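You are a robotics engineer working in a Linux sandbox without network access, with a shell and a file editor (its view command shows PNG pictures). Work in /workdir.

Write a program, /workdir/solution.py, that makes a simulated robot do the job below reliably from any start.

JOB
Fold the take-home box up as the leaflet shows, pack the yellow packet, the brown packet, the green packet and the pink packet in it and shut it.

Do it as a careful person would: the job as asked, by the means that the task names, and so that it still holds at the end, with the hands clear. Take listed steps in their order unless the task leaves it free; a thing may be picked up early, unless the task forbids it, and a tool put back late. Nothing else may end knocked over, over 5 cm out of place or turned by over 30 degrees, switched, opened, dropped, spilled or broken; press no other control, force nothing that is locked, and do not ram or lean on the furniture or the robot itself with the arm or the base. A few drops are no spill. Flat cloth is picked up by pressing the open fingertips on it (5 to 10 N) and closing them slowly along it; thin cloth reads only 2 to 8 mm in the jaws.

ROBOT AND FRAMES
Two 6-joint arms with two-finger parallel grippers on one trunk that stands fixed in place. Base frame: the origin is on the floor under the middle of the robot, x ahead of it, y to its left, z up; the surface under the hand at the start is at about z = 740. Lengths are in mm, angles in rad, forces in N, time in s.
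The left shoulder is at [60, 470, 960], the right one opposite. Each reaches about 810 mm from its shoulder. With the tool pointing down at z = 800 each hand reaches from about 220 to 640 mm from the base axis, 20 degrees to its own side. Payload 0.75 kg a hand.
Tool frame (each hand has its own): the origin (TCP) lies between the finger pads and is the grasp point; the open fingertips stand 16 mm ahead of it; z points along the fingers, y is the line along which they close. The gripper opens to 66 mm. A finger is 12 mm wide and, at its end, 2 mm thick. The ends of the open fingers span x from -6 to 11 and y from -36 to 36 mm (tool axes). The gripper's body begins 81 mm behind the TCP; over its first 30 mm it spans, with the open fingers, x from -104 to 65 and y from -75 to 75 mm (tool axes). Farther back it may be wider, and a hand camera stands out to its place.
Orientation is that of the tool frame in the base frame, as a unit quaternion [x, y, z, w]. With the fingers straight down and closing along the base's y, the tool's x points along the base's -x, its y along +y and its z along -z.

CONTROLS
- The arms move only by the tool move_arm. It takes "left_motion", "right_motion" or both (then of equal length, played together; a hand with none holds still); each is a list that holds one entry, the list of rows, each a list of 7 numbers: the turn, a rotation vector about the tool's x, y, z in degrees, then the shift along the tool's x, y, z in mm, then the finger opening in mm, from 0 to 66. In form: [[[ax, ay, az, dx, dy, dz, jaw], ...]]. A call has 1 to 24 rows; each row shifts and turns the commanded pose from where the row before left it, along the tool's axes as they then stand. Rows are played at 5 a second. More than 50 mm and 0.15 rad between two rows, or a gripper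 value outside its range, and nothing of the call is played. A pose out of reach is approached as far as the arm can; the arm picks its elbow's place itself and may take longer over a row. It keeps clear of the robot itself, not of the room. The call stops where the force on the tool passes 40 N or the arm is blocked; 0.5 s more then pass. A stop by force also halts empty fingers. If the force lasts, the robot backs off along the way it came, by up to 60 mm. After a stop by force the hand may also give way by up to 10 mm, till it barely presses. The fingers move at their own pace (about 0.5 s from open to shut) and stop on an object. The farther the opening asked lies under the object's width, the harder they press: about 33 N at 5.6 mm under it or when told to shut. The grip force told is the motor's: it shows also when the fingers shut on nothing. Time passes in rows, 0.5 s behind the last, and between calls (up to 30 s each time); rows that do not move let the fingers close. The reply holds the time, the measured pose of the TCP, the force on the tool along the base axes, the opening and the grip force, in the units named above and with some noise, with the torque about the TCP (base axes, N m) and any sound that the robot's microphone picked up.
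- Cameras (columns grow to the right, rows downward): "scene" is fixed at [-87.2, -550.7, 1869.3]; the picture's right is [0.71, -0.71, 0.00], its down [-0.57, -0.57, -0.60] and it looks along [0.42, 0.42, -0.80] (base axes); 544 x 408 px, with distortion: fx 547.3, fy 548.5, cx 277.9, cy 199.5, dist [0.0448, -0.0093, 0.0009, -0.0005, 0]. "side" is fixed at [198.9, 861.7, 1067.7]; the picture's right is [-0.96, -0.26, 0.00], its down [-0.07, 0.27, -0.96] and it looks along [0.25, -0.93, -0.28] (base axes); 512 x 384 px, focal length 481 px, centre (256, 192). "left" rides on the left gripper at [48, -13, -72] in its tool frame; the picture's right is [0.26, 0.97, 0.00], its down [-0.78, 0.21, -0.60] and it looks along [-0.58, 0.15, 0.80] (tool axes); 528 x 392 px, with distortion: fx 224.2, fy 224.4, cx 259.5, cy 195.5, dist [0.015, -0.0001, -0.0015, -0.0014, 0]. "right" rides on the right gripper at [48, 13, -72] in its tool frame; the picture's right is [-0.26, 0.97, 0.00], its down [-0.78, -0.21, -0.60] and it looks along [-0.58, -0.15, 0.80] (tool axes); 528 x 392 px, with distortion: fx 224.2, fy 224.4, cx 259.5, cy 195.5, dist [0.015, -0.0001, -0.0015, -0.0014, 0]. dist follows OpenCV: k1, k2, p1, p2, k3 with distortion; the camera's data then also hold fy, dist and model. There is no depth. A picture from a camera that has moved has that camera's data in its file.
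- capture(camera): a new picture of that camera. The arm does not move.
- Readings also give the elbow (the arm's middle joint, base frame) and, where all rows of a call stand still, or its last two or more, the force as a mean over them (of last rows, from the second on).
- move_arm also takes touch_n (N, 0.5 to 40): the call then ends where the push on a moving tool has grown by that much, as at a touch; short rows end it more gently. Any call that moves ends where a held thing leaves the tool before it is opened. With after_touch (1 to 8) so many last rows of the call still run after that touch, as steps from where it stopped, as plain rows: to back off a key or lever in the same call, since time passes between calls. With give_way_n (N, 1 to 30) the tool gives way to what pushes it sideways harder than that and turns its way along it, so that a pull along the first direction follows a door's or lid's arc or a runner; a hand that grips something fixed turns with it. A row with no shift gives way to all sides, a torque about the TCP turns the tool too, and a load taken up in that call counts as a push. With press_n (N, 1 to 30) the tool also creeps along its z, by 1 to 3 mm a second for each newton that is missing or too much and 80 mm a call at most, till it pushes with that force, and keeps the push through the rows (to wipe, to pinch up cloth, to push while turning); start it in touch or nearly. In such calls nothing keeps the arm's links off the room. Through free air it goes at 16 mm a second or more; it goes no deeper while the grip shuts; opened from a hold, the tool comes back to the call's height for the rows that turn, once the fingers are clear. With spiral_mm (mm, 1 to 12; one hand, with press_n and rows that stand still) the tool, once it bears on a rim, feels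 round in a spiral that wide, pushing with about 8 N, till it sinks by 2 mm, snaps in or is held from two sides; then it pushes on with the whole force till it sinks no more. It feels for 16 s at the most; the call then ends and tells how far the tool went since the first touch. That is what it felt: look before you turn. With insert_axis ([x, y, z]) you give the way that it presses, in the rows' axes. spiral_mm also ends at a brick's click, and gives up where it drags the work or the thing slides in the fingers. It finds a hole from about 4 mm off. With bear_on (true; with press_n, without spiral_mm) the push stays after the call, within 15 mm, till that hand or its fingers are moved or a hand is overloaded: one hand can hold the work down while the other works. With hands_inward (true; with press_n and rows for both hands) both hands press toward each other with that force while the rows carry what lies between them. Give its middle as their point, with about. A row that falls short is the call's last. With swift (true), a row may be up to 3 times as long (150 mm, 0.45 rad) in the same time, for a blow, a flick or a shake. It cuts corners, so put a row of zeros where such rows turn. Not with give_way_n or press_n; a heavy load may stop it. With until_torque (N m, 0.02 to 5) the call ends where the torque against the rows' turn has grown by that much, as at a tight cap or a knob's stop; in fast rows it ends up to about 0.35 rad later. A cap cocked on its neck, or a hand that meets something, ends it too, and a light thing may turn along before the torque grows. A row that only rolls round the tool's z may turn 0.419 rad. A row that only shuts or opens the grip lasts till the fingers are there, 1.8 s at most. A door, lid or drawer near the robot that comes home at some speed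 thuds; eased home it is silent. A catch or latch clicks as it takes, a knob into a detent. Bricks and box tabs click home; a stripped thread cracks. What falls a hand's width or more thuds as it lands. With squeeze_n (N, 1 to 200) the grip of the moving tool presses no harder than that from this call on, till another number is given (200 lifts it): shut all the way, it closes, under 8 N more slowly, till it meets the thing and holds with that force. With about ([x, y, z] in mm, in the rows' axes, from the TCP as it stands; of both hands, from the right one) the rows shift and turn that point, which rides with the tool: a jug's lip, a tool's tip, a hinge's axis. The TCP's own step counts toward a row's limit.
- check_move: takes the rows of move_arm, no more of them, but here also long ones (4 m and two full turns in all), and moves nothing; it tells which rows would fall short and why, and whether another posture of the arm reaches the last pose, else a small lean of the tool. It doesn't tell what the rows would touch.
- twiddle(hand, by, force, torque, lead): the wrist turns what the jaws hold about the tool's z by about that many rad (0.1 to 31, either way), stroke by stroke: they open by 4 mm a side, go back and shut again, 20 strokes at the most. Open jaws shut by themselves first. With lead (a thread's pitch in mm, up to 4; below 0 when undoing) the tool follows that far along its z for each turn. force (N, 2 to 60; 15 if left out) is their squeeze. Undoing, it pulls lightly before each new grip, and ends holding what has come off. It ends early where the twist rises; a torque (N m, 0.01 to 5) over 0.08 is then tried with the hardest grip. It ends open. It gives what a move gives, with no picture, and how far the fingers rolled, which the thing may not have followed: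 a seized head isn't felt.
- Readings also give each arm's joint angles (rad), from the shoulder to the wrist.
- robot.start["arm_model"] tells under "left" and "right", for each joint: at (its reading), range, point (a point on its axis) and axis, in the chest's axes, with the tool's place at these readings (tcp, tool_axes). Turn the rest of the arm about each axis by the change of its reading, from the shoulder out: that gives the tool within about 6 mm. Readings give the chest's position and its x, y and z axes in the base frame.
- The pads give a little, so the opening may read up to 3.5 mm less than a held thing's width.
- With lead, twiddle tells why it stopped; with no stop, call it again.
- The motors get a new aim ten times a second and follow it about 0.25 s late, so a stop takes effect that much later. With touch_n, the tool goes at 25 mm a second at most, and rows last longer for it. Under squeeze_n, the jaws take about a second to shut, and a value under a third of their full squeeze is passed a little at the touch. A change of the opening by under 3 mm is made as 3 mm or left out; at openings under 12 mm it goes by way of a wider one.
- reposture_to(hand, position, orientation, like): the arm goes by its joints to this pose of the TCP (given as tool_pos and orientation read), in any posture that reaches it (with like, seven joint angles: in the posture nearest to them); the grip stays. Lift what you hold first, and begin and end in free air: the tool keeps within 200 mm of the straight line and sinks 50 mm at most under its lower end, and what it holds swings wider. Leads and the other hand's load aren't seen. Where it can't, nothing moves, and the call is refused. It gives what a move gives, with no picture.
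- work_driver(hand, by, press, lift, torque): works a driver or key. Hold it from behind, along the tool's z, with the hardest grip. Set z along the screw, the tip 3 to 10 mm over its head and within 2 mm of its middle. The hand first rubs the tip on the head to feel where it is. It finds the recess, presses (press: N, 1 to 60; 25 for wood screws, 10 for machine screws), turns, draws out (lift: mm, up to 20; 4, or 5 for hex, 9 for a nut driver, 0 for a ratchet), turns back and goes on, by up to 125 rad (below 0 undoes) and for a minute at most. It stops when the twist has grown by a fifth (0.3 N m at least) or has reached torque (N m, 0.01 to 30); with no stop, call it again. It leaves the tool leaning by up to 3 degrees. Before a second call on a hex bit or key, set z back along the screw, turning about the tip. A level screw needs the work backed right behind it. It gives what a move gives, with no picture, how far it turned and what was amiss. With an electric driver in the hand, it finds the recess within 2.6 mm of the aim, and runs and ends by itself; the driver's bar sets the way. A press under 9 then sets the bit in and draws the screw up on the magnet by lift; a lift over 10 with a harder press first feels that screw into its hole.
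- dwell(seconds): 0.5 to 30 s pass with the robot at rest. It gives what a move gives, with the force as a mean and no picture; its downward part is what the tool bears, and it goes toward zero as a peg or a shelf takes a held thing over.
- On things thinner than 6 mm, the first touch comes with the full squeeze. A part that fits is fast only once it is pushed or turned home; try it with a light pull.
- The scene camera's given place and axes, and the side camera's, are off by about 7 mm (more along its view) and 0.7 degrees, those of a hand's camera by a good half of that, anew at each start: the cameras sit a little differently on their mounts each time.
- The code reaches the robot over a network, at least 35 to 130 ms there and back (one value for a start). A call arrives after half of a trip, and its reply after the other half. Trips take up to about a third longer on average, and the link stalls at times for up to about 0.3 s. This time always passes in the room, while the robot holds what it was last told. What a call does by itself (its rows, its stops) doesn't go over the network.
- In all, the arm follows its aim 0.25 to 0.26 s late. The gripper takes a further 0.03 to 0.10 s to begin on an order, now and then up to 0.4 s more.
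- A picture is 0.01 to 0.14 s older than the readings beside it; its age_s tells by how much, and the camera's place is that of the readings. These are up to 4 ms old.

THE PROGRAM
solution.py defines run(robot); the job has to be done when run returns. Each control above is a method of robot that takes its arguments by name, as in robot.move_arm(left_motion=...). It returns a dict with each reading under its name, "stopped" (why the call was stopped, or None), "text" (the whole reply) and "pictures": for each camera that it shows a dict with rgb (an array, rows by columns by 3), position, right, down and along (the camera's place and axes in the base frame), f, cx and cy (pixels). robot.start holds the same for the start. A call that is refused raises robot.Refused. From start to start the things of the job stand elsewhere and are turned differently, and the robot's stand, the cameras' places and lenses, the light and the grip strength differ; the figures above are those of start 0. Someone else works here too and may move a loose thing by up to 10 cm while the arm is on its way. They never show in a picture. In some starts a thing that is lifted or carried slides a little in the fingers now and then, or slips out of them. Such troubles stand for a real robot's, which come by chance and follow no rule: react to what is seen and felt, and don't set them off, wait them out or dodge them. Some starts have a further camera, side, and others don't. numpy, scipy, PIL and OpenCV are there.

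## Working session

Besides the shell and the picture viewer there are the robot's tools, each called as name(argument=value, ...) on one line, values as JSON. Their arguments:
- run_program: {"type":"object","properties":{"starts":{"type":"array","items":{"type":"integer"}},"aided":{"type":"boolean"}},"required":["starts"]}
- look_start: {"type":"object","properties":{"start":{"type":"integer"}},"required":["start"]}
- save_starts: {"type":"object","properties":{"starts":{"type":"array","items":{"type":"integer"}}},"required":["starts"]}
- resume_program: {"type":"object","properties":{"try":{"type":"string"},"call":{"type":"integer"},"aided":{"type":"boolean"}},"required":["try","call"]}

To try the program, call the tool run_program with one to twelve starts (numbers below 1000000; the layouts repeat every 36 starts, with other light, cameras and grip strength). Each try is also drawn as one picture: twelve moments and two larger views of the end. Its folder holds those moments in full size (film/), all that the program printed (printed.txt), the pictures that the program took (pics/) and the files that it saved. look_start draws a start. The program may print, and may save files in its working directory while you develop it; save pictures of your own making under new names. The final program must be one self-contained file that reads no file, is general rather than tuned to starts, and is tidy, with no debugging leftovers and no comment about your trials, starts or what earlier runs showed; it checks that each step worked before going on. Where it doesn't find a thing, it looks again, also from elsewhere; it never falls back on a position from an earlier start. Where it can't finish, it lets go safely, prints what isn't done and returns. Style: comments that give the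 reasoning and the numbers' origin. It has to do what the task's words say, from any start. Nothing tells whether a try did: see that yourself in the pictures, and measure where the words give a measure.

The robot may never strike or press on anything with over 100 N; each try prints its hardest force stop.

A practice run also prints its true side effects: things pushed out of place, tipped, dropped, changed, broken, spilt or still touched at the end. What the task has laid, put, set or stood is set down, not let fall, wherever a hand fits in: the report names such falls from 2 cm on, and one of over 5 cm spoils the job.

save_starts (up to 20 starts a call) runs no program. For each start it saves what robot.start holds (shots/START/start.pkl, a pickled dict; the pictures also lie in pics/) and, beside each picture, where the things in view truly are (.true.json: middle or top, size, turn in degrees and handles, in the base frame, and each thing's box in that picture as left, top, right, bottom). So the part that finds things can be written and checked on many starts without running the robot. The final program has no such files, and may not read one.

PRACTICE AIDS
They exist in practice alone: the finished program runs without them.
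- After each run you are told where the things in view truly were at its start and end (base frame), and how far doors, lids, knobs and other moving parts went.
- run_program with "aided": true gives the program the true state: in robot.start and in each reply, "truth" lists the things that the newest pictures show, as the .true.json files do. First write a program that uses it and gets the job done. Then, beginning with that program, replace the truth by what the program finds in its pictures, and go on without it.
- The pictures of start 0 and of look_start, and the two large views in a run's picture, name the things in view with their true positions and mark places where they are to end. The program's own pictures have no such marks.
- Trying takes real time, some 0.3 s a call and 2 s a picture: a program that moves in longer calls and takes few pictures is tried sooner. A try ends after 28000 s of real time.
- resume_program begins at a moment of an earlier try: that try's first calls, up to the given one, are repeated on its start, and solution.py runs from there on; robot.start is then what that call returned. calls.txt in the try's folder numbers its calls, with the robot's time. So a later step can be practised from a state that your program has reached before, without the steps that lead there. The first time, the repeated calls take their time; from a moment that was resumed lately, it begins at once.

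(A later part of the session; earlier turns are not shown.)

run_program(starts=[157])

```text
start 157: the program ran to its end; ended at 1062 s after 629 calls; force stops 0; side effects: none; picture: runs/097_start157/film.png
truly, at the start (base frame, mm): take-home box middle [482.0, 165.0, 741.0], turned 11.0 degrees; packet middle [328.0, -241.0, 752.0], turned -99.0 degrees; take-home box inside top [481.0, 167.0, 743.0], turned 11.0 degrees; packet middle [393.0, -147.0, 752.0], turned -96.0 degrees; packet middle [477.0, -147.0, 752.0], turned -84.0 degrees; packet middle [565.0, -108.0, 752.0], turned 103.0 degrees; take-home box left side middle [370.0, 144.0, 741.0], turned to 0.0 degrees (shut 90.0, open 0.0); take-home box left front ear middle [391.0, 36.0, 741.0], turned to -0.0 degrees (shut 90.0, open 0.0); take-home box left back ear middle [351.0, 250.0, 741.0], turned to 0.0 degrees (shut 90.0, open 0.0); take-home box inner wall middle [511.0, 10.0, 741.0], turned to 0.0 degrees (shut 90.0, open 0.0); take-home box wall top middle [507.0, 34.0, 741.0], turned to -0.0 degrees (shut 90.0, open 0.0); take-home box front wall middle [502.0, 59.0, 741.0], turned to -0.0 degrees (shut 90.0, open 0.0); take-home box back wall middle [461.0, 271.0, 741.0], turned to -0.0 degrees (shut 90.0, open 0.0); take-home box left lid wing middle [340.0, 356.0, 741.0], turned to 0.0 degrees (shut 90.0, open 0.0); take-home box lid middle [442.0, 373.0, 741.0], turned to 0.0 degrees (shut 90.0, open 0.0); take-home box right side middle [593.0, 186.0, 741.0], turned to 0.0 degrees (shut 90.0, open 0.0)
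truly, at the end (base frame, mm): take-home box middle [392.0, -78.0, 741.0], turned 0.0 degrees; packet middle [453.0, -72.0, 755.0], turned -89.0 degrees; take-home box inside top [392.0, -76.0, 743.0], turned 0.0 degrees; packet middle [414.0, -68.0, 755.0], turned -90.0 degrees; packet middle [377.0, -66.0, 755.0], turned -90.0 degrees; packet middle [336.0, -75.0, 755.0], turned 90.0 degrees; take-home box wall top middle [393.0, -161.0, 785.0], turned to 84.4 degrees (shut 90.0, open 0.0); take-home box front wall middle [393.0, -165.0, 763.0], turned to 89.3 degrees (shut 90.0, open 0.0); take-home box inner wall middle [393.0, -157.0, 764.0], turned to 94.6 degrees (shut 90.0, open 0.0); take-home box right front ear middle [457.0, -161.0, 763.0], turned to 89.5 degrees (shut 90.0, open 0.0); take-home box lid flap middle [393.0, -153.0, 761.0], turned to 84.4 degrees (shut 90.0, open 0.0); take-home box left front ear middle [328.0, -161.0, 763.0], turned to 89.5 degrees (shut 90.0, open 0.0); take-home box lid middle [392.0, -71.0, 781.0], turned to 95.1 degrees (shut 90.0, open 0.0); take-home box right side middle [484.0, -77.0, 763.0], turned to 89.8 degrees (shut 90.0, open 0.0); take-home box right lid wing middle [479.0, -73.0, 765.0], turned to 91.5 degrees (shut 90.0, open 0.0); take-home box left side middle [301.0, -78.0, 763.0], turned to 89.6 degrees (shut 90.0, open 0.0)
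truly, parts that move: take-home box left side turns from 90 (shut) to 0 (open) degrees: 0 at the start, 0 to 159.5 on the way, 89.6 at the end; take-home box left front ear turns from 90 (shut) to 0 (open) degrees: -0 at the start, -74.6 to 150.8 on the way, 89.5 at the end; take-home box left back ear turns from 90 (shut) to 0 (open) degrees: 0 at the start, -74.5 to 150.7 on the way, 89.4 at the end; take-home box inner wall turns from 90 (shut) to 0 (open) degrees: 0 at the start, 0 to 109.5 on the way, 94.6 at the end; take-home box wall top turns from 90 (shut) to 0 (open) degrees: -0 at the start, -0 to 98 on the way, 84.4 at the end; take-home box front wall turns from 90 (shut) to 0 (open) degrees: -0 at the start, -0 to 90.6 on the way, 89.3 at the end; take-home box back wall turns from 90 (shut) to 0 (open) degrees: -0 at the start, -1 to 90.6 on the way, 87.2 at the end; take-home box left lid wing turns from 90 (shut) to 0 (open) degrees: 0 at the start, 0 to 157 on the way, 87.7 at the end
The box is folded, packed and shut.
```

View /workdir/runs/097_start157/film.png

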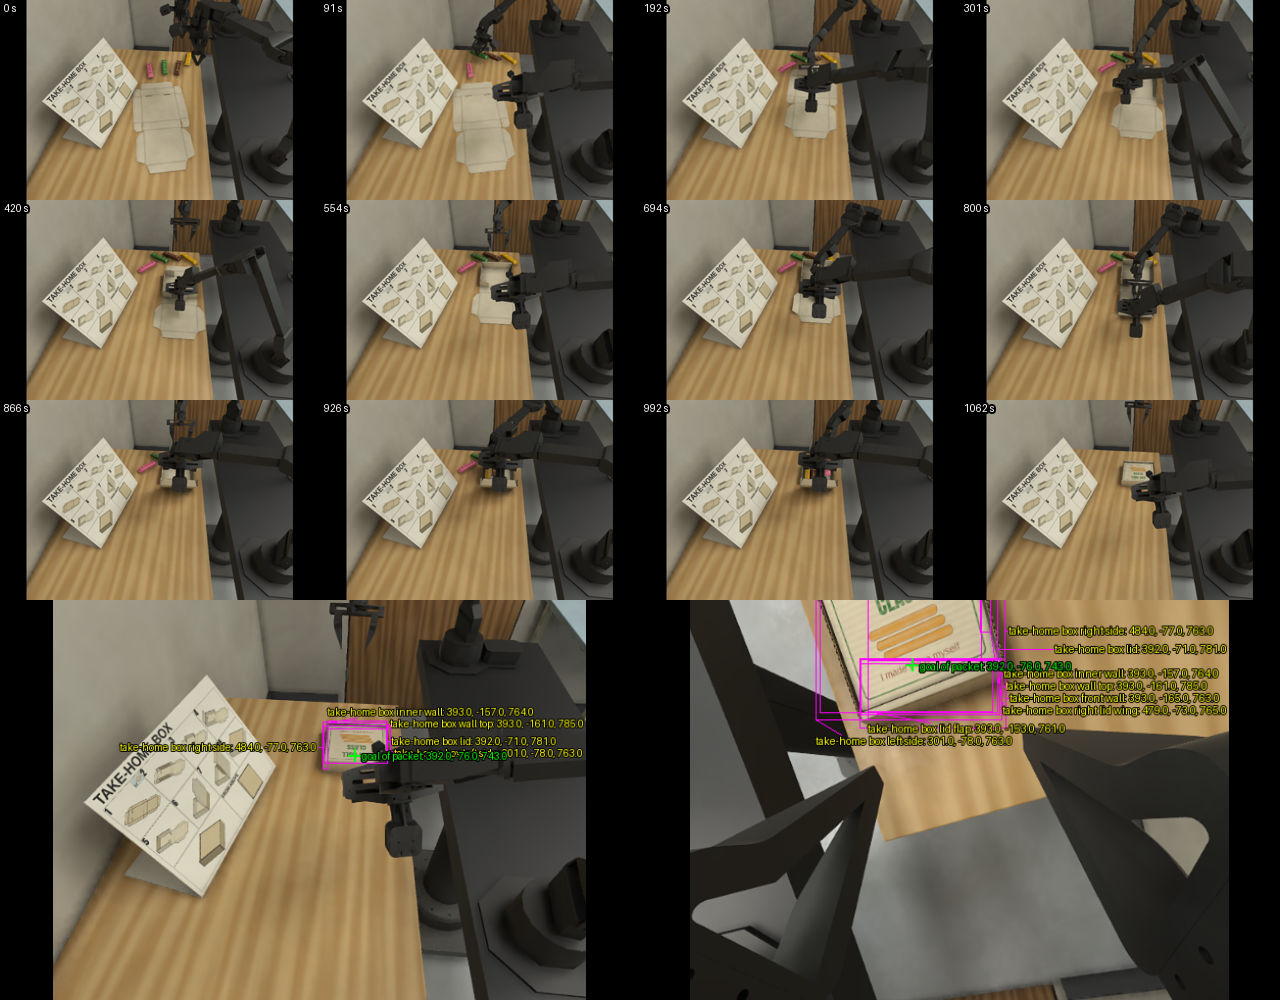

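```bash
cd /workdir && ls runs/097_start157 runs/097_start157/film; cat runs/097_start157/printed.txt; ls start0 start0/pics
```

```text
runs/097_start157:
calls.txt
film
film.png
pics
printed.txt
solution.py

runs/097_start157/film:
00_0s.png
01_91s.png
02_192s.png
03_301s.png
04_420s.png
05_554s.png
06_694s.png
07_800s.png
08_866s.png
09_926s.png
10_992s.png
11_1062s.png
The box is folded, packed and shut.
start0:
pics

start0/pics:
000_left.json
000_left.png
000_right.json
000_right.png
000_scene.json
000_scene.png
000_side.json
000_side.png
```

run_program(starts=[158,159,160,161,162,163,164,165,166,167,168,169])

```text
start 158: the program ran to its end; ended at 1039 s after 612 calls; force stops 0; side effects: none; picture: runs/098_start158/film.png
truly, at the start (base frame, mm): take-home box middle [355.0, 68.0, 741.0], turned -26.0 degrees; packet middle [273.0, -223.0, 752.0], turned -85.0 degrees; take-home box inside top [356.0, 70.0, 743.0], turned -26.0 degrees; packet middle [368.0, -226.0, 752.0], turned -82.0 degrees; packet middle [598.0, -240.0, 752.0], turned 81.0 degrees; packet middle [483.0, -278.0, 752.0], turned 0.0 degrees; take-home box front wall middle [308.0, -30.0, 741.0], turned to -0.0 degrees (shut 90.0, open 0.0); take-home box wall top middle [298.0, -52.0, 741.0], turned to -0.0 degrees (shut 90.0, open 0.0); take-home box right side middle [457.0, 19.0, 741.0], turned to 0.0 degrees (shut 90.0, open 0.0); take-home box inner wall middle [287.0, -74.0, 741.0], turned to 0.0 degrees (shut 90.0, open 0.0); take-home box right front ear middle [409.0, -80.0, 741.0], turned to -0.0 degrees (shut 90.0, open 0.0); take-home box left side middle [253.0, 117.0, 741.0], turned to 0.0 degrees (shut 90.0, open 0.0); take-home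 box left front ear middle [205.0, 17.0, 741.0], turned to -0.0 degrees (shut 90.0, open 0.0); take-home box back wall middle [402.0, 166.0, 741.0], turned to -0.0 degrees (shut 90.0, open 0.0); take-home box right back ear middle [503.0, 117.0, 741.0], turned to 0.0 degrees (shut 90.0, open 0.0); take-home box left back ear middle [299.0, 214.0, 741.0], turned to 0.0 degrees (shut 90.0, open 0.0)
truly, at the end (base frame, mm): take-home box middle [384.0, -76.0, 741.0], turned -1.0 degrees; packet middle [444.0, -73.0, 755.0], turned -90.0 degrees; take-home box inside top [384.0, -75.0, 743.0], turned -1.0 degrees; packet middle [404.0, -70.0, 755.0], turned -91.0 degrees; packet middle [366.0, -73.0, 755.0], turned 88.0 degrees; packet middle [325.0, -72.0, 755.0], turned 87.0 degrees; take-home box wall top middle [382.0, -160.0, 784.0], turned to 91.4 degrees (shut 90.0, open 0.0); take-home box front wall middle [382.0, -163.0, 763.0], turned to 89.3 degrees (shut 90.0, open 0.0); take-home box right front ear middle [447.0, -161.0, 763.0], turned to 89.5 degrees (shut 90.0, open 0.0); take-home box inner wall middle [382.0, -156.0, 763.0], turned to 87.7 degrees (shut 90.0, open 0.0); take-home box lid flap middle [382.0, -151.0, 761.0], turned to 84.4 degrees (shut 90.0, open 0.0); take-home box left front ear middle [318.0, -158.0, 763.0], turned to 89.5 degrees (shut 90.0, open 0.0); take-home box lid middle [384.0, -69.0, 781.0], turned to 95.1 degrees (shut 90.0, open 0.0); take-home box right side middle [475.0, -78.0, 763.0], turned to 90.0 degrees (shut 90.0, open 0.0); take-home box right lid wing middle [470.0, -73.0, 765.0], turned to 93.3 degrees (shut 90.0, open 0.0); take-home box left side middle [292.0, -74.0, 763.0], turned to 89.6 degrees (shut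 90.0, open 0.0)
truly, parts that move: take-home box front wall turns from 90 (shut) to 0 (open) degrees: -0 at the start, -0 to 91.2 on the way, 89.3 at the end; take-home box wall top turns from 90 (shut) to 0 (open) degrees: -0 at the start, -0 to 97.7 on the way, 91.4 at the end; take-home box right side turns from 90 (shut) to 0 (open) degrees: 0 at the start, 0 to 160.9 on the way, 90 at the end; take-home box inner wall turns from 90 (shut) to 0 (open) degrees: 0 at the start, 0 to 109.9 on the way, 87.7 at the end; take-home box right front ear turns from 90 (shut) to 0 (open) degrees: -0 at the start, -78.9 to 149.1 on the way, 89.5 at the end; take-home box left side turns from 90 (shut) to 0 (open) degrees: 0 at the start, 0 to 158.9 on the way, 89.6 at the end; take-home box left front ear turns from 90 (shut) to 0 (open) degrees: -0 at the start, -72.7 to 149.8 on the way, 89.5 at the end; take-home box back wall turns from 90 (shut) to 0 (open) degrees: -0 at the start, -1 to 90.6 on the way, 87.2 at the end
The box is folded, packed and shut.

start 159: the program ran to its end; ended at 1106 s after 640 calls; force stops 0; side effects: none; picture: runs/098_start159/film.png
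truly, at the start (base frame, mm): take-home box middle [430.0, 148.0, 741.0], turned 25.0 degrees; packet middle [326.0, -170.0, 752.0], turned -70.0 degrees; take-home box inside top [429.0, 150.0, 743.0], turned 25.0 degrees; packet middle [419.0, -155.0, 752.0], turned -78.0 degrees; packet middle [560.0, -88.0, 752.0], turned -9.0 degrees; packet middle [572.0, -168.0, 752.0], turned -10.0 degrees; take-home box back wall middle [384.0, 247.0, 741.0], turned to -0.0 degrees (shut 90.0, open 0.0); take-home box left side middle [327.0, 101.0, 741.0], turned to 0.0 degrees (shut 90.0, open 0.0); take-home box left back ear middle [282.0, 199.0, 741.0], turned to 0.0 degrees (shut 90.0, open 0.0); take-home box right side middle [532.0, 196.0, 741.0], turned to 0.0 degrees (shut 90.0, open 0.0); take-home box right back ear middle [487.0, 294.0, 741.0], turned to 0.0 degrees (shut 90.0, open 0.0); take-home box front wall middle [475.0, 50.0, 741.0], turned to -0.0 degrees (shut 90.0, open 0.0); take-home box lid middle [341.0, 340.0, 741.0], turned to 0.0 degrees (shut 90.0, open 0.0); take-home box left lid wing middle [246.0, 299.0, 741.0], turned to 0.0 degrees (shut 90.0, open 0.0); take-home box left front ear middle [374.0, 1.0, 741.0], turned to -0.0 degrees (shut 90.0, open 0.0); take-home box wall top middle [486.0, 28.0, 741.0], turned to -0.0 degrees (shut 90.0, open 0.0)
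truly, at the end (base frame, mm): take-home box middle [396.0, -84.0, 741.0], turned -1.0 degrees; packet middle [453.0, -78.0, 755.0], turned -92.0 degrees; take-home box inside top [396.0, -82.0, 743.0], turned -1.0 degrees; packet middle [416.0, -80.0, 755.0], turned 89.0 degrees; packet middle [381.0, -83.0, 755.0], turned 89.0 degrees; packet middle [340.0, -85.0, 755.0], turned 82.0 degrees; take-home box wall top middle [395.0, -167.0, 785.0], turned to 88.7 degrees (shut 90.0, open 0.0); take-home box front wall middle [395.0, -170.0, 763.0], turned to 89.3 degrees (shut 90.0, open 0.0); take-home box inner wall middle [395.0, -163.0, 764.0], turned to 90.3 degrees (shut 90.0, open 0.0); take-home box right front ear middle [459.0, -168.0, 763.0], turned to 89.5 degrees (shut 90.0, open 0.0); take-home box lid flap middle [395.0, -159.0, 761.0], turned to 84.4 degrees (shut 90.0, open 0.0); take-home box left front ear middle [330.0, -166.0, 763.0], turned to 89.5 degrees (shut 90.0, open 0.0); take-home box lid middle [396.0, -77.0, 781.0], turned to 95.1 degrees (shut 90.0, open 0.0); take-home box right side middle [488.0, -85.0, 763.0], turned to 89.6 degrees (shut 90.0, open 0.0); take-home box right lid wing middle [483.0, -80.0, 765.0], turned to 91.9 degrees (shut 90.0, open 0.0); take-home box left side middle [305.0, -82.0, 763.0], turned to 89.6 degrees (shut 90.0, open 0.0)
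truly, parts that move: take-home box back wall turns from 90 (shut) to 0 (open) degrees: -0 at the start, -1 to 90.6 on the way, 87.2 at the end; take-home box left side turns from 90 (shut) to 0 (open) degrees: 0 at the start, 0 to 159.4 on the way, 89.6 at the end; take-home box left back ear turns from 90 (shut) to 0 (open) degrees: 0 at the start, -74.1 to 150.5 on the way, 89.4 at the end; take-home box right side turns from 90 (shut) to 0 (open) degrees: 0 at the start, 0 to 160.5 on the way, 89.6 at the end; take-home box right back ear turns from 90 (shut) to 0 (open) degrees: 0 at the start, -77.5 to 148.5 on the way, 89.3 at the end; take-home box front wall turns from 90 (shut) to 0 (open) degrees: -0 at the start, -0.1 to 90.7 on the way, 89.3 at the end; take-home box lid turns from 90 (shut) to 0 (open) degrees: 0 at the start, -0.2 to 95.1 on the way, 95.1 at the end; take-home box left lid wing turns from 90 (shut) to 0 (open) degrees: 0 at the start, 0 to 158.8 on the way, 90 at the end
The box is folded, packed and shut.

start 160: the program ran to its end; ended at 1015 s after 595 calls; force stops 0; side effects: none; picture: runs/098_start160/film.png
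truly, at the start (base frame, mm): take-home box middle [445.0, 35.0, 741.0], turned -3.0 degrees; packet middle [361.0, -191.0, 754.0], turned -117.0 degrees; take-home box inside top [445.0, 37.0, 743.0], turned -3.0 degrees; packet middle [337.0, -320.0, 752.0], turned 179.0 degrees; packet middle [443.0, -235.0, 752.0], turned -90.0 degrees; packet middle [524.0, -201.0, 752.0], turned -121.0 degrees; take-home box left side middle [332.0, 40.0, 741.0], turned to 0.0 degrees (shut 90.0, open 0.0); take-home box left front ear middle [327.0, -70.0, 741.0], turned to -0.0 degrees (shut 90.0, open 0.0); take-home box left back ear middle [337.0, 148.0, 741.0], turned to 0.0 degrees (shut 90.0, open 0.0); take-home box front wall middle [440.0, -73.0, 741.0], turned to -0.0 degrees (shut 90.0, open 0.0); take-home box back wall middle [450.0, 143.0, 741.0], turned to -0.0 degrees (shut 90.0, open 0.0); take-home box wall top middle [439.0, -98.0, 741.0], turned to -0.0 degrees (shut 90.0, open 0.0); take-home box inner wall middle [438.0, -122.0, 741.0], turned to -0.0 degrees (shut 90.0, open 0.0); take-home box right side middle [558.0, 30.0, 741.0], turned to -0.0 degrees (shut 90.0, open 0.0); take-home box right front ear middle [553.0, -80.0, 741.0], turned to -0.0 degrees (shut 90.0, open 0.0); take-home box left lid wing middle [352.0, 254.0, 741.0], turned to 0.0 degrees (shut 90.0, open 0.0)
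truly, at the end (base frame, mm): take-home box middle [381.0, -84.0, 741.0], turned -1.0 degrees; packet middle [439.0, -83.0, 755.0], turned -91.0 degrees; take-home box inside top [381.0, -82.0, 743.0], turned -1.0 degrees; packet middle [401.0, -81.0, 755.0], turned -90.0 degrees; packet middle [364.0, -77.0, 755.0], turned -90.0 degrees; packet middle [324.0, -82.0, 755.0], turned -90.0 degrees; take-home box wall top middle [380.0, -167.0, 785.0], turned to 84.0 degrees (shut 90.0, open 0.0); take-home box front wall middle [380.0, -171.0, 763.0], turned to 89.4 degrees (shut 90.0, open 0.0); take-home box right front ear middle [444.0, -168.0, 763.0], turned to 89.6 degrees (shut 90.0, open 0.0); take-home box inner wall middle [380.0, -164.0, 764.0], turned to 96.5 degrees (shut 90.0, open 0.0); take-home box lid flap middle [380.0, -159.0, 761.0], turned to 82.6 degrees (shut 90.0, open 0.0); take-home box left front ear middle [315.0, -167.0, 763.0], turned to 89.6 degrees (shut 90.0, open 0.0); take-home box lid middle [381.0, -77.0, 781.0], turned to 95.1 degrees (shut 90.0, open 0.0); take-home box right side middle [472.0, -85.0, 763.0], turned to 90.3 degrees (shut 90.0, open 0.0); take-home box right lid wing middle [468.0, -80.0, 765.0], turned to 89.4 degrees (shut 90.0, open 0.0); take-home box left side middle [289.0, -83.0, 763.0], turned to 89.7 degrees (shut 90.0, open 0.0)
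truly, parts that move: take-home box left side turns from 90 (shut) to 0 (open) degrees: 0 at the start, 0 to 158.6 on the way, 89.7 at the end; take-home box left front ear turns from 90 (shut) to 0 (open) degrees: -0 at the start, -71.7 to 149.4 on the way, 89.6 at the end; take-home box left back ear turns from 90 (shut) to 0 (open) degrees: 0 at the start, -71.6 to 150.3 on the way, 89.3 at the end; take-home box front wall turns from 90 (shut) to 0 (open) degrees: -0 at the start, -0 to 90.6 on the way, 89.4 at the end; take-home box back wall turns from 90 (shut) to 0 (open) degrees: -0 at the start, -1.1 to 90.6 on the way, 87.2 at the end; take-home box wall top turns from 90 (shut) to 0 (open) degrees: -0 at the start, -0 to 98 on the way, 84 at the end; take-home box inner wall turns from 90 (shut) to 0 (open) degrees: -0 at the start, -0 to 109.8 on the way, 96.5 at the end; take-home box right side turns from 90 (shut) to 0 (open) degrees: -0 at the start, -0 to 161 on the way, 90.3 at the end
The box is folded, packed and shut.

start 161: the program ran to its end; ended at 1109 s after 630 calls; force stops 0; side effects: none; picture: runs/098_start161/film.png
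truly, at the start (base frame, mm): take-home box middle [421.0, 107.0, 741.0], turned -12.0 degrees; packet middle [312.0, -153.0, 752.0], turned 104.0 degrees; take-home box inside top [422.0, 108.0, 743.0], turned -12.0 degrees; packet middle [559.0, -153.0, 752.0], turned -91.0 degrees; packet middle [493.0, -135.0, 752.0], turned -89.0 degrees; packet middle [646.0, -153.0, 752.0], turned 106.0 degrees; take-home box inner wall middle [388.0, -47.0, 741.0], turned to 0.0 degrees (shut 90.0, open 0.0); take-home box left side middle [311.0, 131.0, 741.0], turned to 0.0 degrees (shut 90.0, open 0.0); take-home box wall top middle [393.0, -24.0, 741.0], turned to -0.0 degrees (shut 90.0, open 0.0); take-home box left front ear middle [287.0, 23.0, 741.0], turned to -0.0 degrees (shut 90.0, open 0.0); take-home box front wall middle [398.0, 1.0, 741.0], turned to -0.0 degrees (shut 90.0, open 0.0); take-home box left back ear middle [334.0, 236.0, 741.0], turned to 0.0 degrees (shut 90.0, open 0.0); take-home box right front ear middle [508.0, -25.0, 741.0], turned to -0.0 degrees (shut 90.0, open 0.0); take-home box back wall middle [444.0, 212.0, 741.0], turned to -0.0 degrees (shut 90.0, open 0.0); take-home box right side middle [532.0, 83.0, 741.0], turned to 0.0 degrees (shut 90.0, open 0.0); take-home box right back ear middle [554.0, 188.0, 741.0], turned to 0.0 degrees (shut 90.0, open 0.0)
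truly, at the end (base frame, mm): take-home box middle [398.0, -80.0, 741.0], turned 0.0 degrees; packet middle [458.0, -72.0, 755.0], turned 88.0 degrees; take-home box inside top [398.0, -78.0, 743.0], turned 0.0 degrees; packet middle [421.0, -72.0, 755.0], turned 89.0 degrees; packet middle [384.0, -84.0, 755.0], turned -96.0 degrees; packet middle [342.0, -80.0, 755.0], turned 90.0 degrees; take-home box wall top middle [397.0, -163.0, 785.0], turned to 84.6 degrees (shut 90.0, open 0.0); take-home box front wall middle [397.0, -166.0, 763.0], turned to 89.3 degrees (shut 90.0, open 0.0); take-home box inner wall middle [397.0, -159.0, 764.0], turned to 94.4 degrees (shut 90.0, open 0.0); take-home box right front ear middle [462.0, -163.0, 763.0], turned to 89.5 degrees (shut 90.0, open 0.0); take-home box lid flap middle [397.0, -155.0, 761.0], turned to 84.5 degrees (shut 90.0, open 0.0); take-home box left front ear middle [333.0, -163.0, 763.0], turned to 89.5 degrees (shut 90.0, open 0.0); take-home box lid middle [398.0, -73.0, 781.0], turned to 95.1 degrees (shut 90.0, open 0.0); take-home box right side middle [489.0, -80.0, 763.0], turned to 89.8 degrees (shut 90.0, open 0.0); take-home box right lid wing middle [484.0, -75.0, 765.0], turned to 93.5 degrees (shut 90.0, open 0.0); take-home box left side middle [306.0, -79.0, 763.0], turned to 89.6 degrees (shut 90.0, open 0.0)
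truly, parts that move: take-home box inner wall turns from 90 (shut) to 0 (open) degrees: 0 at the start, 0 to 109.9 on the way, 94.4 at the end; take-home box left side turns from 90 (shut) to 0 (open) degrees: 0 at the start, 0 to 159 on the way, 89.6 at the end; take-home box wall top turns from 90 (shut) to 0 (open) degrees: -0 at the start, -0 to 98.5 on the way, 84.6 at the end; take-home box left front ear turns from 90 (shut) to 0 (open) degrees: -0 at the start, -72.9 to 150 on the way, 89.5 at the end; take-home box front wall turns from 90 (shut) to 0 (open) degrees: -0 at the start, -0.1 to 90.6 on the way, 89.3 at the end; take-home box left back ear turns from 90 (shut) to 0 (open) degrees: 0 at the start, -72.8 to 150.7 on the way, 89.3 at the end; take-home box right front ear turns from 90 (shut) to 0 (open) degrees: -0 at the start, -78.9 to 149.1 on the way, 89.5 at the end; take-home box back wall turns from 90 (shut) to 0 (open) degrees: -0 at the start, -0.8 to 90.6 on the way, 87.2 at the end
The box is folded, packed and shut.

start 162: the program ran to its end; ended at 964 s after 578 calls; force stops 0; side effects: none; picture: runs/098_start162/film.png
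truly, at the start (base frame, mm): take-home box middle [384.0, -4.0, 741.0], turned -4.0 degrees; packet middle [295.0, -275.0, 752.0], turned -87.0 degrees; take-home box inside top [384.0, -2.0, 743.0], turned -4.0 degrees; packet middle [611.0, -213.0, 752.0], turned 65.0 degrees; packet middle [407.0, -200.0, 754.0], turned 147.0 degrees; packet middle [518.0, -262.0, 752.0], turned -101.0 degrees; take-home box back wall middle [392.0, 104.0, 741.0], turned to 0.0 degrees (shut 90.0, open 0.0); take-home box left side middle [271.0, 5.0, 741.0], turned to 0.0 degrees (shut 90.0, open 0.0); take-home box left back ear middle [279.0, 112.0, 741.0], turned to 0.0 degrees (shut 90.0, open 0.0); take-home box front wall middle [376.0, -112.0, 741.0], turned to -0.0 degrees (shut 90.0, open 0.0); take-home box right side middle [497.0, -13.0, 741.0], turned to 0.0 degrees (shut 90.0, open 0.0); take-home box left front ear middle [263.0, -105.0, 741.0], turned to -0.0 degrees (shut 90.0, open 0.0); take-home box inner wall middle [372.0, -161.0, 741.0], turned to -0.0 degrees (shut 90.0, open 0.0); take-home box right back ear middle [504.0, 95.0, 741.0], turned to 0.0 degrees (shut 90.0, open 0.0); take-home box wall top middle [374.0, -137.0, 741.0], turned to -0.0 degrees (shut 90.0, open 0.0); take-home box lid middle [400.0, 207.0, 741.0], turned to 0.0 degrees (shut 90.0, open 0.0)
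truly, at the end (base frame, mm): take-home box middle [381.0, -76.0, 741.0], turned 0.0 degrees; packet middle [438.0, -70.0, 755.0], turned -90.0 degrees; take-home box inside top [381.0, -75.0, 743.0], turned 0.0 degrees; packet middle [402.0, -69.0, 755.0], turned 90.0 degrees; packet middle [368.0, -72.0, 755.0], turned -91.0 degrees; packet middle [324.0, -70.0, 755.0], turned -91.0 degrees; take-home box wall top middle [381.0, -160.0, 784.0], turned to 92.5 degrees (shut 90.0, open 0.0); take-home box front wall middle [381.0, -163.0, 763.0], turned to 89.3 degrees (shut 90.0, open 0.0); take-home box right front ear middle [445.0, -160.0, 763.0], turned to 89.5 degrees (shut 90.0, open 0.0); take-home box inner wall middle [381.0, -156.0, 763.0], turned to 86.6 degrees (shut 90.0, open 0.0); take-home box lid flap middle [381.0, -152.0, 761.0], turned to 84.4 degrees (shut 90.0, open 0.0); take-home box left front ear middle [316.0, -160.0, 763.0], turned to 89.5 degrees (shut 90.0, open 0.0); take-home box lid middle [381.0, -69.0, 781.0], turned to 95.1 degrees (shut 90.0, open 0.0); take-home box right side middle [472.0, -77.0, 763.0], turned to 90.2 degrees (shut 90.0, open 0.0); take-home box right lid wing middle [468.0, -72.0, 765.0], turned to 88.9 degrees (shut 90.0, open 0.0); take-home box left side middle [289.0, -76.0, 763.0], turned to 89.6 degrees (shut 90.0, open 0.0)
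truly, parts that move: take-home box back wall turns from 90 (shut) to 0 (open) degrees: 0 at the start, -0.7 to 90.6 on the way, 87.2 at the end; take-home box left side turns from 90 (shut) to 0 (open) degrees: 0 at the start, 0 to 157.7 on the way, 89.6 at the end; take-home box left back ear turns from 90 (shut) to 0 (open) degrees: 0 at the start, -68.8 to 149.3 on the way, 89.3 at the end; take-home box front wall turns from 90 (shut) to 0 (open) degrees: -0 at the start, -0 to 90.8 on the way, 89.3 at the end; take-home box right side turns from 90 (shut) to 0 (open) degrees: 0 at the start, 0 to 160.7 on the way, 90.2 at the end; take-home box left front ear turns from 90 (shut) to 0 (open) degrees: -0 at the start, -68.8 to 150.5 on the way, 89.5 at the end; take-home box inner wall turns from 90 (shut) to 0 (open) degrees: -0 at the start, -0 to 100.2 on the way, 86.6 at the end; take-home box right back ear turns from 90 (shut) to 0 (open) degrees: 0 at the start, -78.2 to 149.9 on the way, 89.4 at the end
The box is folded, packed and shut.

start 163: the program ran to its end; ended at 1014 s after 602 calls; force stops 1, the hardest at 40 N; side effects: none; picture: runs/098_start163/film.png
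truly, at the start (base frame, mm): take-home box middle [405.0, 61.0, 742.0], turned 6.0 degrees; packet middle [414.0, -310.0, 752.0], turned -65.0 degrees; take-home box inside top [405.0, 62.0, 743.0], turned 6.0 degrees; packet middle [279.0, -321.0, 752.0], turned -93.0 degrees; packet middle [328.0, -194.0, 752.0], turned -174.0 degrees; packet middle [535.0, -212.0, 752.0], turned -46.0 degrees; take-home box left side middle [292.0, 48.0, 742.0], turned to -0.0 degrees (shut 90.0, open 0.0); take-home box front wall middle [417.0, -47.0, 742.0], turned to -0.0 degrees (shut 90.0, open 0.0); take-home box left front ear middle [305.0, -62.0, 742.0], turned to -0.0 degrees (shut 90.0, open 0.0); take-home box wall top middle [420.0, -72.0, 742.0], turned to 0.0 degrees (shut 90.0, open 0.0); take-home box inner wall middle [422.0, -96.0, 742.0], turned to 0.0 degrees (shut 90.0, open 0.0); take-home box back wall middle [393.0, 168.0, 742.0], turned to -0.1 degrees (shut 90.0, open 0.0); take-home box left back ear middle [281.0, 155.0, 742.0], turned to 0.0 degrees (shut 90.0, open 0.0); take-home box right side middle [517.0, 73.0, 742.0], turned to -0.0 degrees (shut 90.0, open 0.0); take-home box right front ear middle [529.0, -36.0, 742.0], turned to -0.0 degrees (shut 90.0, open 0.0); take-home box right back ear middle [505.0, 180.0, 742.0], turned to 0.0 degrees (shut 90.0, open 0.0)
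truly, at the end (base frame, mm): take-home box middle [391.0, -83.0, 741.0], turned 0.0 degrees; packet middle [449.0, -79.0, 755.0], turned -92.0 degrees; take-home box inside top [391.0, -81.0, 743.0], turned 0.0 degrees; packet middle [413.0, -76.0, 755.0], turned -90.0 degrees; packet middle [373.0, -79.0, 755.0], turned 90.0 degrees; packet middle [335.0, -72.0, 755.0], turned -90.0 degrees; take-home box wall top middle [391.0, -166.0, 785.0], turned to 89.9 degrees (shut 90.0, open 0.0); take-home box front wall middle [391.0, -170.0, 763.0], turned to 89.3 degrees (shut 90.0, open 0.0); take-home box inner wall middle [391.0, -163.0, 763.0], turned to 89.2 degrees (shut 90.0, open 0.0); take-home box right front ear middle [455.0, -166.0, 763.0], turned to 89.6 degrees (shut 90.0, open 0.0); take-home box lid flap middle [391.0, -158.0, 761.0], turned to 84.4 degrees (shut 90.0, open 0.0); take-home box left front ear middle [326.0, -166.0, 763.0], turned to 89.5 degrees (shut 90.0, open 0.0); take-home box lid middle [391.0, -76.0, 781.0], turned to 95.1 degrees (shut 90.0, open 0.0); take-home box right side middle [482.0, -83.0, 763.0], turned to 90.5 degrees (shut 90.0, open 0.0); take-home box right lid wing middle [477.0, -78.0, 765.0], turned to 91.2 degrees (shut 90.0, open 0.0); take-home box left side middle [299.0, -83.0, 763.0], turned to 89.9 degrees (shut 90.0, open 0.0)
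truly, parts that move: take-home box left side turns from 90 (shut) to 0 (open) degrees: -0 at the start, -0 to 158.3 on the way, 89.9 at the end; take-home box front wall turns from 90 (shut) to 0 (open) degrees: -0 at the start, -0 to 90.7 on the way, 89.3 at the end; take-home box left front ear turns from 90 (shut) to 0 (open) degrees: -0 at the start, -70.7 to 150.5 on the way, 89.5 at the end; take-home box wall top turns from 90 (shut) to 0 (open) degrees: 0 at the start, 0 to 97.9 on the way, 89.9 at the end; take-home box inner wall turns from 90 (shut) to 0 (open) degrees: 0 at the start, 0 to 108.7 on the way, 89.2 at the end; take-home box back wall turns from 90 (shut) to 0 (open) degrees: -0.1 at the start, -1.2 to 90.6 on the way, 87.2 at the end; take-home box left back ear turns from 90 (shut) to 0 (open) degrees: 0 at the start, -70.6 to 150 on the way, 89.3 at the end; take-home box right side turns from 90 (shut) to 0 (open) degrees: -0 at the start, -0 to 160.4 on the way, 90.5 at the end
Trouble when trying to slide the blank into reach: stopped in row 4 (right hand): the force on the tool passed its limit at 40 N (the readings are from after the stop); the commanded pose is now the measured one
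The box is folded, packed and shut.

start 164: the program ran to its end; ended at 965 s after 568 calls; force stops 0; side effects: none; picture: runs/098_start164/film.png
truly, at the start (base frame, mm): take-home box middle [392.0, 44.0, 741.0], turned 4.0 degrees; packet middle [287.0, -279.0, 752.0], turned 111.0 degrees; take-home box inside top [392.0, 46.0, 743.0], turned 4.0 degrees; packet middle [634.0, -286.0, 752.0], turned 125.0 degrees; packet middle [405.0, -251.0, 752.0], turned 139.0 degrees; packet middle [524.0, -243.0, 752.0], turned -102.0 degrees; take-home box inner wall middle [403.0, -113.0, 741.0], turned to 0.0 degrees (shut 90.0, open 0.0); take-home box wall top middle [401.0, -89.0, 741.0], turned to -0.0 degrees (shut 90.0, open 0.0); take-home box front wall middle [400.0, -64.0, 741.0], turned to -0.0 degrees (shut 90.0, open 0.0); take-home box left side middle [279.0, 36.0, 741.0], turned to 0.0 degrees (shut 90.0, open 0.0); take-home box left front ear middle [287.0, -74.0, 741.0], turned to -0.0 degrees (shut 90.0, open 0.0); take-home box left back ear middle [272.0, 144.0, 741.0], turned to 0.0 degrees (shut 90.0, open 0.0); take-home box right front ear middle [513.0, -58.0, 741.0], turned to -0.0 degrees (shut 90.0, open 0.0); take-home box back wall middle [385.0, 152.0, 741.0], turned to -0.0 degrees (shut 90.0, open 0.0); take-home box left lid wing middle [275.0, 251.0, 741.0], turned to 0.0 degrees (shut 90.0, open 0.0); take-home box lid middle [378.0, 255.0, 741.0], turned to 0.0 degrees (shut 90.0, open 0.0)
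truly, at the end (base frame, mm): take-home box middle [387.0, -79.0, 741.0], turned 0.0 degrees; packet middle [447.0, -73.0, 755.0], turned 90.0 degrees; take-home box inside top [387.0, -77.0, 743.0], turned 0.0 degrees; packet middle [406.0, -73.0, 755.0], turned -91.0 degrees; packet middle [369.0, -70.0, 755.0], turned -90.0 degrees; packet middle [330.0, -73.0, 755.0], turned -90.0 degrees; take-home box wall top middle [386.0, -162.0, 785.0], turned to 85.5 degrees (shut 90.0, open 0.0); take-home box front wall middle [386.0, -165.0, 763.0], turned to 89.3 degrees (shut 90.0, open 0.0); take-home box inner wall middle [386.0, -158.0, 764.0], turned to 93.6 degrees (shut 90.0, open 0.0); take-home box right front ear middle [451.0, -162.0, 763.0], turned to 89.5 degrees (shut 90.0, open 0.0); take-home box lid flap middle [386.0, -154.0, 761.0], turned to 84.5 degrees (shut 90.0, open 0.0); take-home box left front ear middle [322.0, -162.0, 763.0], turned to 89.5 degrees (shut 90.0, open 0.0); take-home box lid middle [387.0, -71.0, 781.0], turned to 95.1 degrees (shut 90.0, open 0.0); take-home box right side middle [478.0, -79.0, 763.0], turned to 90.0 degrees (shut 90.0, open 0.0); take-home box right lid wing middle [474.0, -74.0, 765.0], turned to 90.5 degrees (shut 90.0, open 0.0); take-home box left side middle [295.0, -78.0, 763.0], turned to 90.1 degrees (shut 90.0, open 0.0)
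truly, parts that move: take-home box inner wall turns from 90 (shut) to 0 (open) degrees: 0 at the start, 0 to 109.8 on the way, 93.6 at the end; take-home box wall top turns from 90 (shut) to 0 (open) degrees: -0 at the start, -0 to 98.3 on the way, 85.5 at the end; take-home box front wall turns from 90 (shut) to 0 (open) degrees: -0 at the start, -0 to 90.7 on the way, 89.3 at the end; take-home box left side turns from 90 (shut) to 0 (open) degrees: 0 at the start, 0 to 159.6 on the way, 90.1 at the end; take-home box left front ear turns from 90 (shut) to 0 (open) degrees: -0 at the start, -74.7 to 148.9 on the way, 89.5 at the end; take-home box left back ear turns from 90 (shut) to 0 (open) degrees: 0 at the start, -74.7 to 150.1 on the way, 89.4 at the end; take-home box right front ear turns from 90 (shut) to 0 (open) degrees: -0 at the start, -78.9 to 148.4 on the way, 89.5 at the end; take-home box back wall turns from 90 (shut) to 0 (open) degrees: -0 at the start, -0.9 to 90.6 on the way, 87.2 at the end
The box is folded, packed and shut.

start 165: the program ran to its end; ended at 1131 s after 642 calls; force stops 0; side effects: none; picture: runs/098_start165/film.png
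truly, at the start (base frame, mm): take-home box middle [380.0, 170.0, 742.0], turned 8.0 degrees; packet middle [290.0, -170.0, 752.0], turned -111.0 degrees; take-home box inside top [380.0, 172.0, 743.0], turned 8.0 degrees; packet middle [380.0, -223.0, 752.0], turned -77.0 degrees; packet middle [475.0, -117.0, 752.0], turned -94.0 degrees; packet middle [584.0, -160.0, 752.0], turned 111.0 degrees; take-home box left side middle [268.0, 154.0, 742.0], turned to -0.0 degrees (shut 90.0, open 0.0); take-home box front wall middle [396.0, 63.0, 742.0], turned to -0.0 degrees (shut 90.0, open 0.0); take-home box left front ear middle [285.0, 45.0, 742.0], turned to -0.0 degrees (shut 90.0, open 0.0); take-home box wall top middle [400.0, 39.0, 742.0], turned to 0.0 degrees (shut 90.0, open 0.0); take-home box inner wall middle [403.0, 14.0, 742.0], turned to 0.0 degrees (shut 90.0, open 0.0); take-home box left back ear middle [253.0, 260.0, 742.0], turned to 0.0 degrees (shut 90.0, open 0.0); take-home box back wall middle [364.0, 277.0, 742.0], turned to -0.1 degrees (shut 90.0, open 0.0); take-home box right side middle [492.0, 187.0, 742.0], turned to -0.0 degrees (shut 90.0, open 0.0); take-home box right front ear middle [508.0, 78.0, 742.0], turned to -0.0 degrees (shut 90.0, open 0.0); take-home box right back ear middle [476.0, 293.0, 742.0], turned to 0.0 degrees (shut 90.0, open 0.0)
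truly, at the end (base frame, mm): take-home box middle [382.0, -82.0, 741.0], turned 0.0 degrees; packet middle [441.0, -77.0, 755.0], turned -91.0 degrees; take-home box inside top [382.0, -80.0, 743.0], turned 0.0 degrees; packet middle [402.0, -74.0, 755.0], turned -90.0 degrees; packet middle [368.0, -74.0, 755.0], turned 91.0 degrees; packet middle [327.0, -70.0, 755.0], turned 97.0 degrees; take-home box wall top middle [382.0, -165.0, 785.0], turned to 86.5 degrees (shut 90.0, open 0.0); take-home box front wall middle [382.0, -169.0, 763.0], turned to 89.3 degrees (shut 90.0, open 0.0); take-home box right front ear middle [446.0, -166.0, 763.0], turned to 89.5 degrees (shut 90.0, open 0.0); take-home box inner wall middle [382.0, -162.0, 764.0], turned to 92.8 degrees (shut 90.0, open 0.0); take-home box lid flap middle [382.0, -157.0, 761.0], turned to 84.2 degrees (shut 90.0, open 0.0); take-home box left front ear middle [317.0, -165.0, 763.0], turned to 89.5 degrees (shut 90.0, open 0.0); take-home box lid middle [382.0, -75.0, 781.0], turned to 95.1 degrees (shut 90.0, open 0.0); take-home box right side middle [474.0, -82.0, 763.0], turned to 89.6 degrees (shut 90.0, open 0.0); take-home box right lid wing middle [469.0, -77.0, 765.0], turned to 89.7 degrees (shut 90.0, open 0.0); take-home box left side middle [291.0, -81.0, 763.0], turned to 89.6 degrees (shut 90.0, open 0.0)
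truly, parts that move: take-home box left side turns from 90 (shut) to 0 (open) degrees: -0 at the start, -0 to 159.5 on the way, 89.6 at the end; take-home box front wall turns from 90 (shut) to 0 (open) degrees: -0 at the start, -0.1 to 90.6 on the way, 89.3 at the end; take-home box left front ear turns from 90 (shut) to 0 (open) degrees: -0 at the start, -74.5 to 149.9 on the way, 89.5 at the end; take-home box wall top turns from 90 (shut) to 0 (open) degrees: 0 at the start, 0 to 98.3 on the way, 86.5 at the end; take-home box inner wall turns from 90 (shut) to 0 (open) degrees: 0 at the start, 0 to 108.8 on the way, 92.8 at the end; take-home box left back ear turns from 90 (shut) to 0 (open) degrees: 0 at the start, -74.4 to 150.7 on the way, 89.5 at the end; take-home box back wall turns from 90 (shut) to 0 (open) degrees: -0.1 at the start, -1.2 to 90.6 on the way, 87.2 at the end; take-home box right side turns from 90 (shut) to 0 (open) degrees: -0 at the start, -0 to 161.2 on the way, 89.6 at the end
The box is folded, packed and shut.

start 166: the program ran to its end; ended at 1085 s after 616 calls; force stops 0; side effects: none; picture: runs/098_start166/film.png
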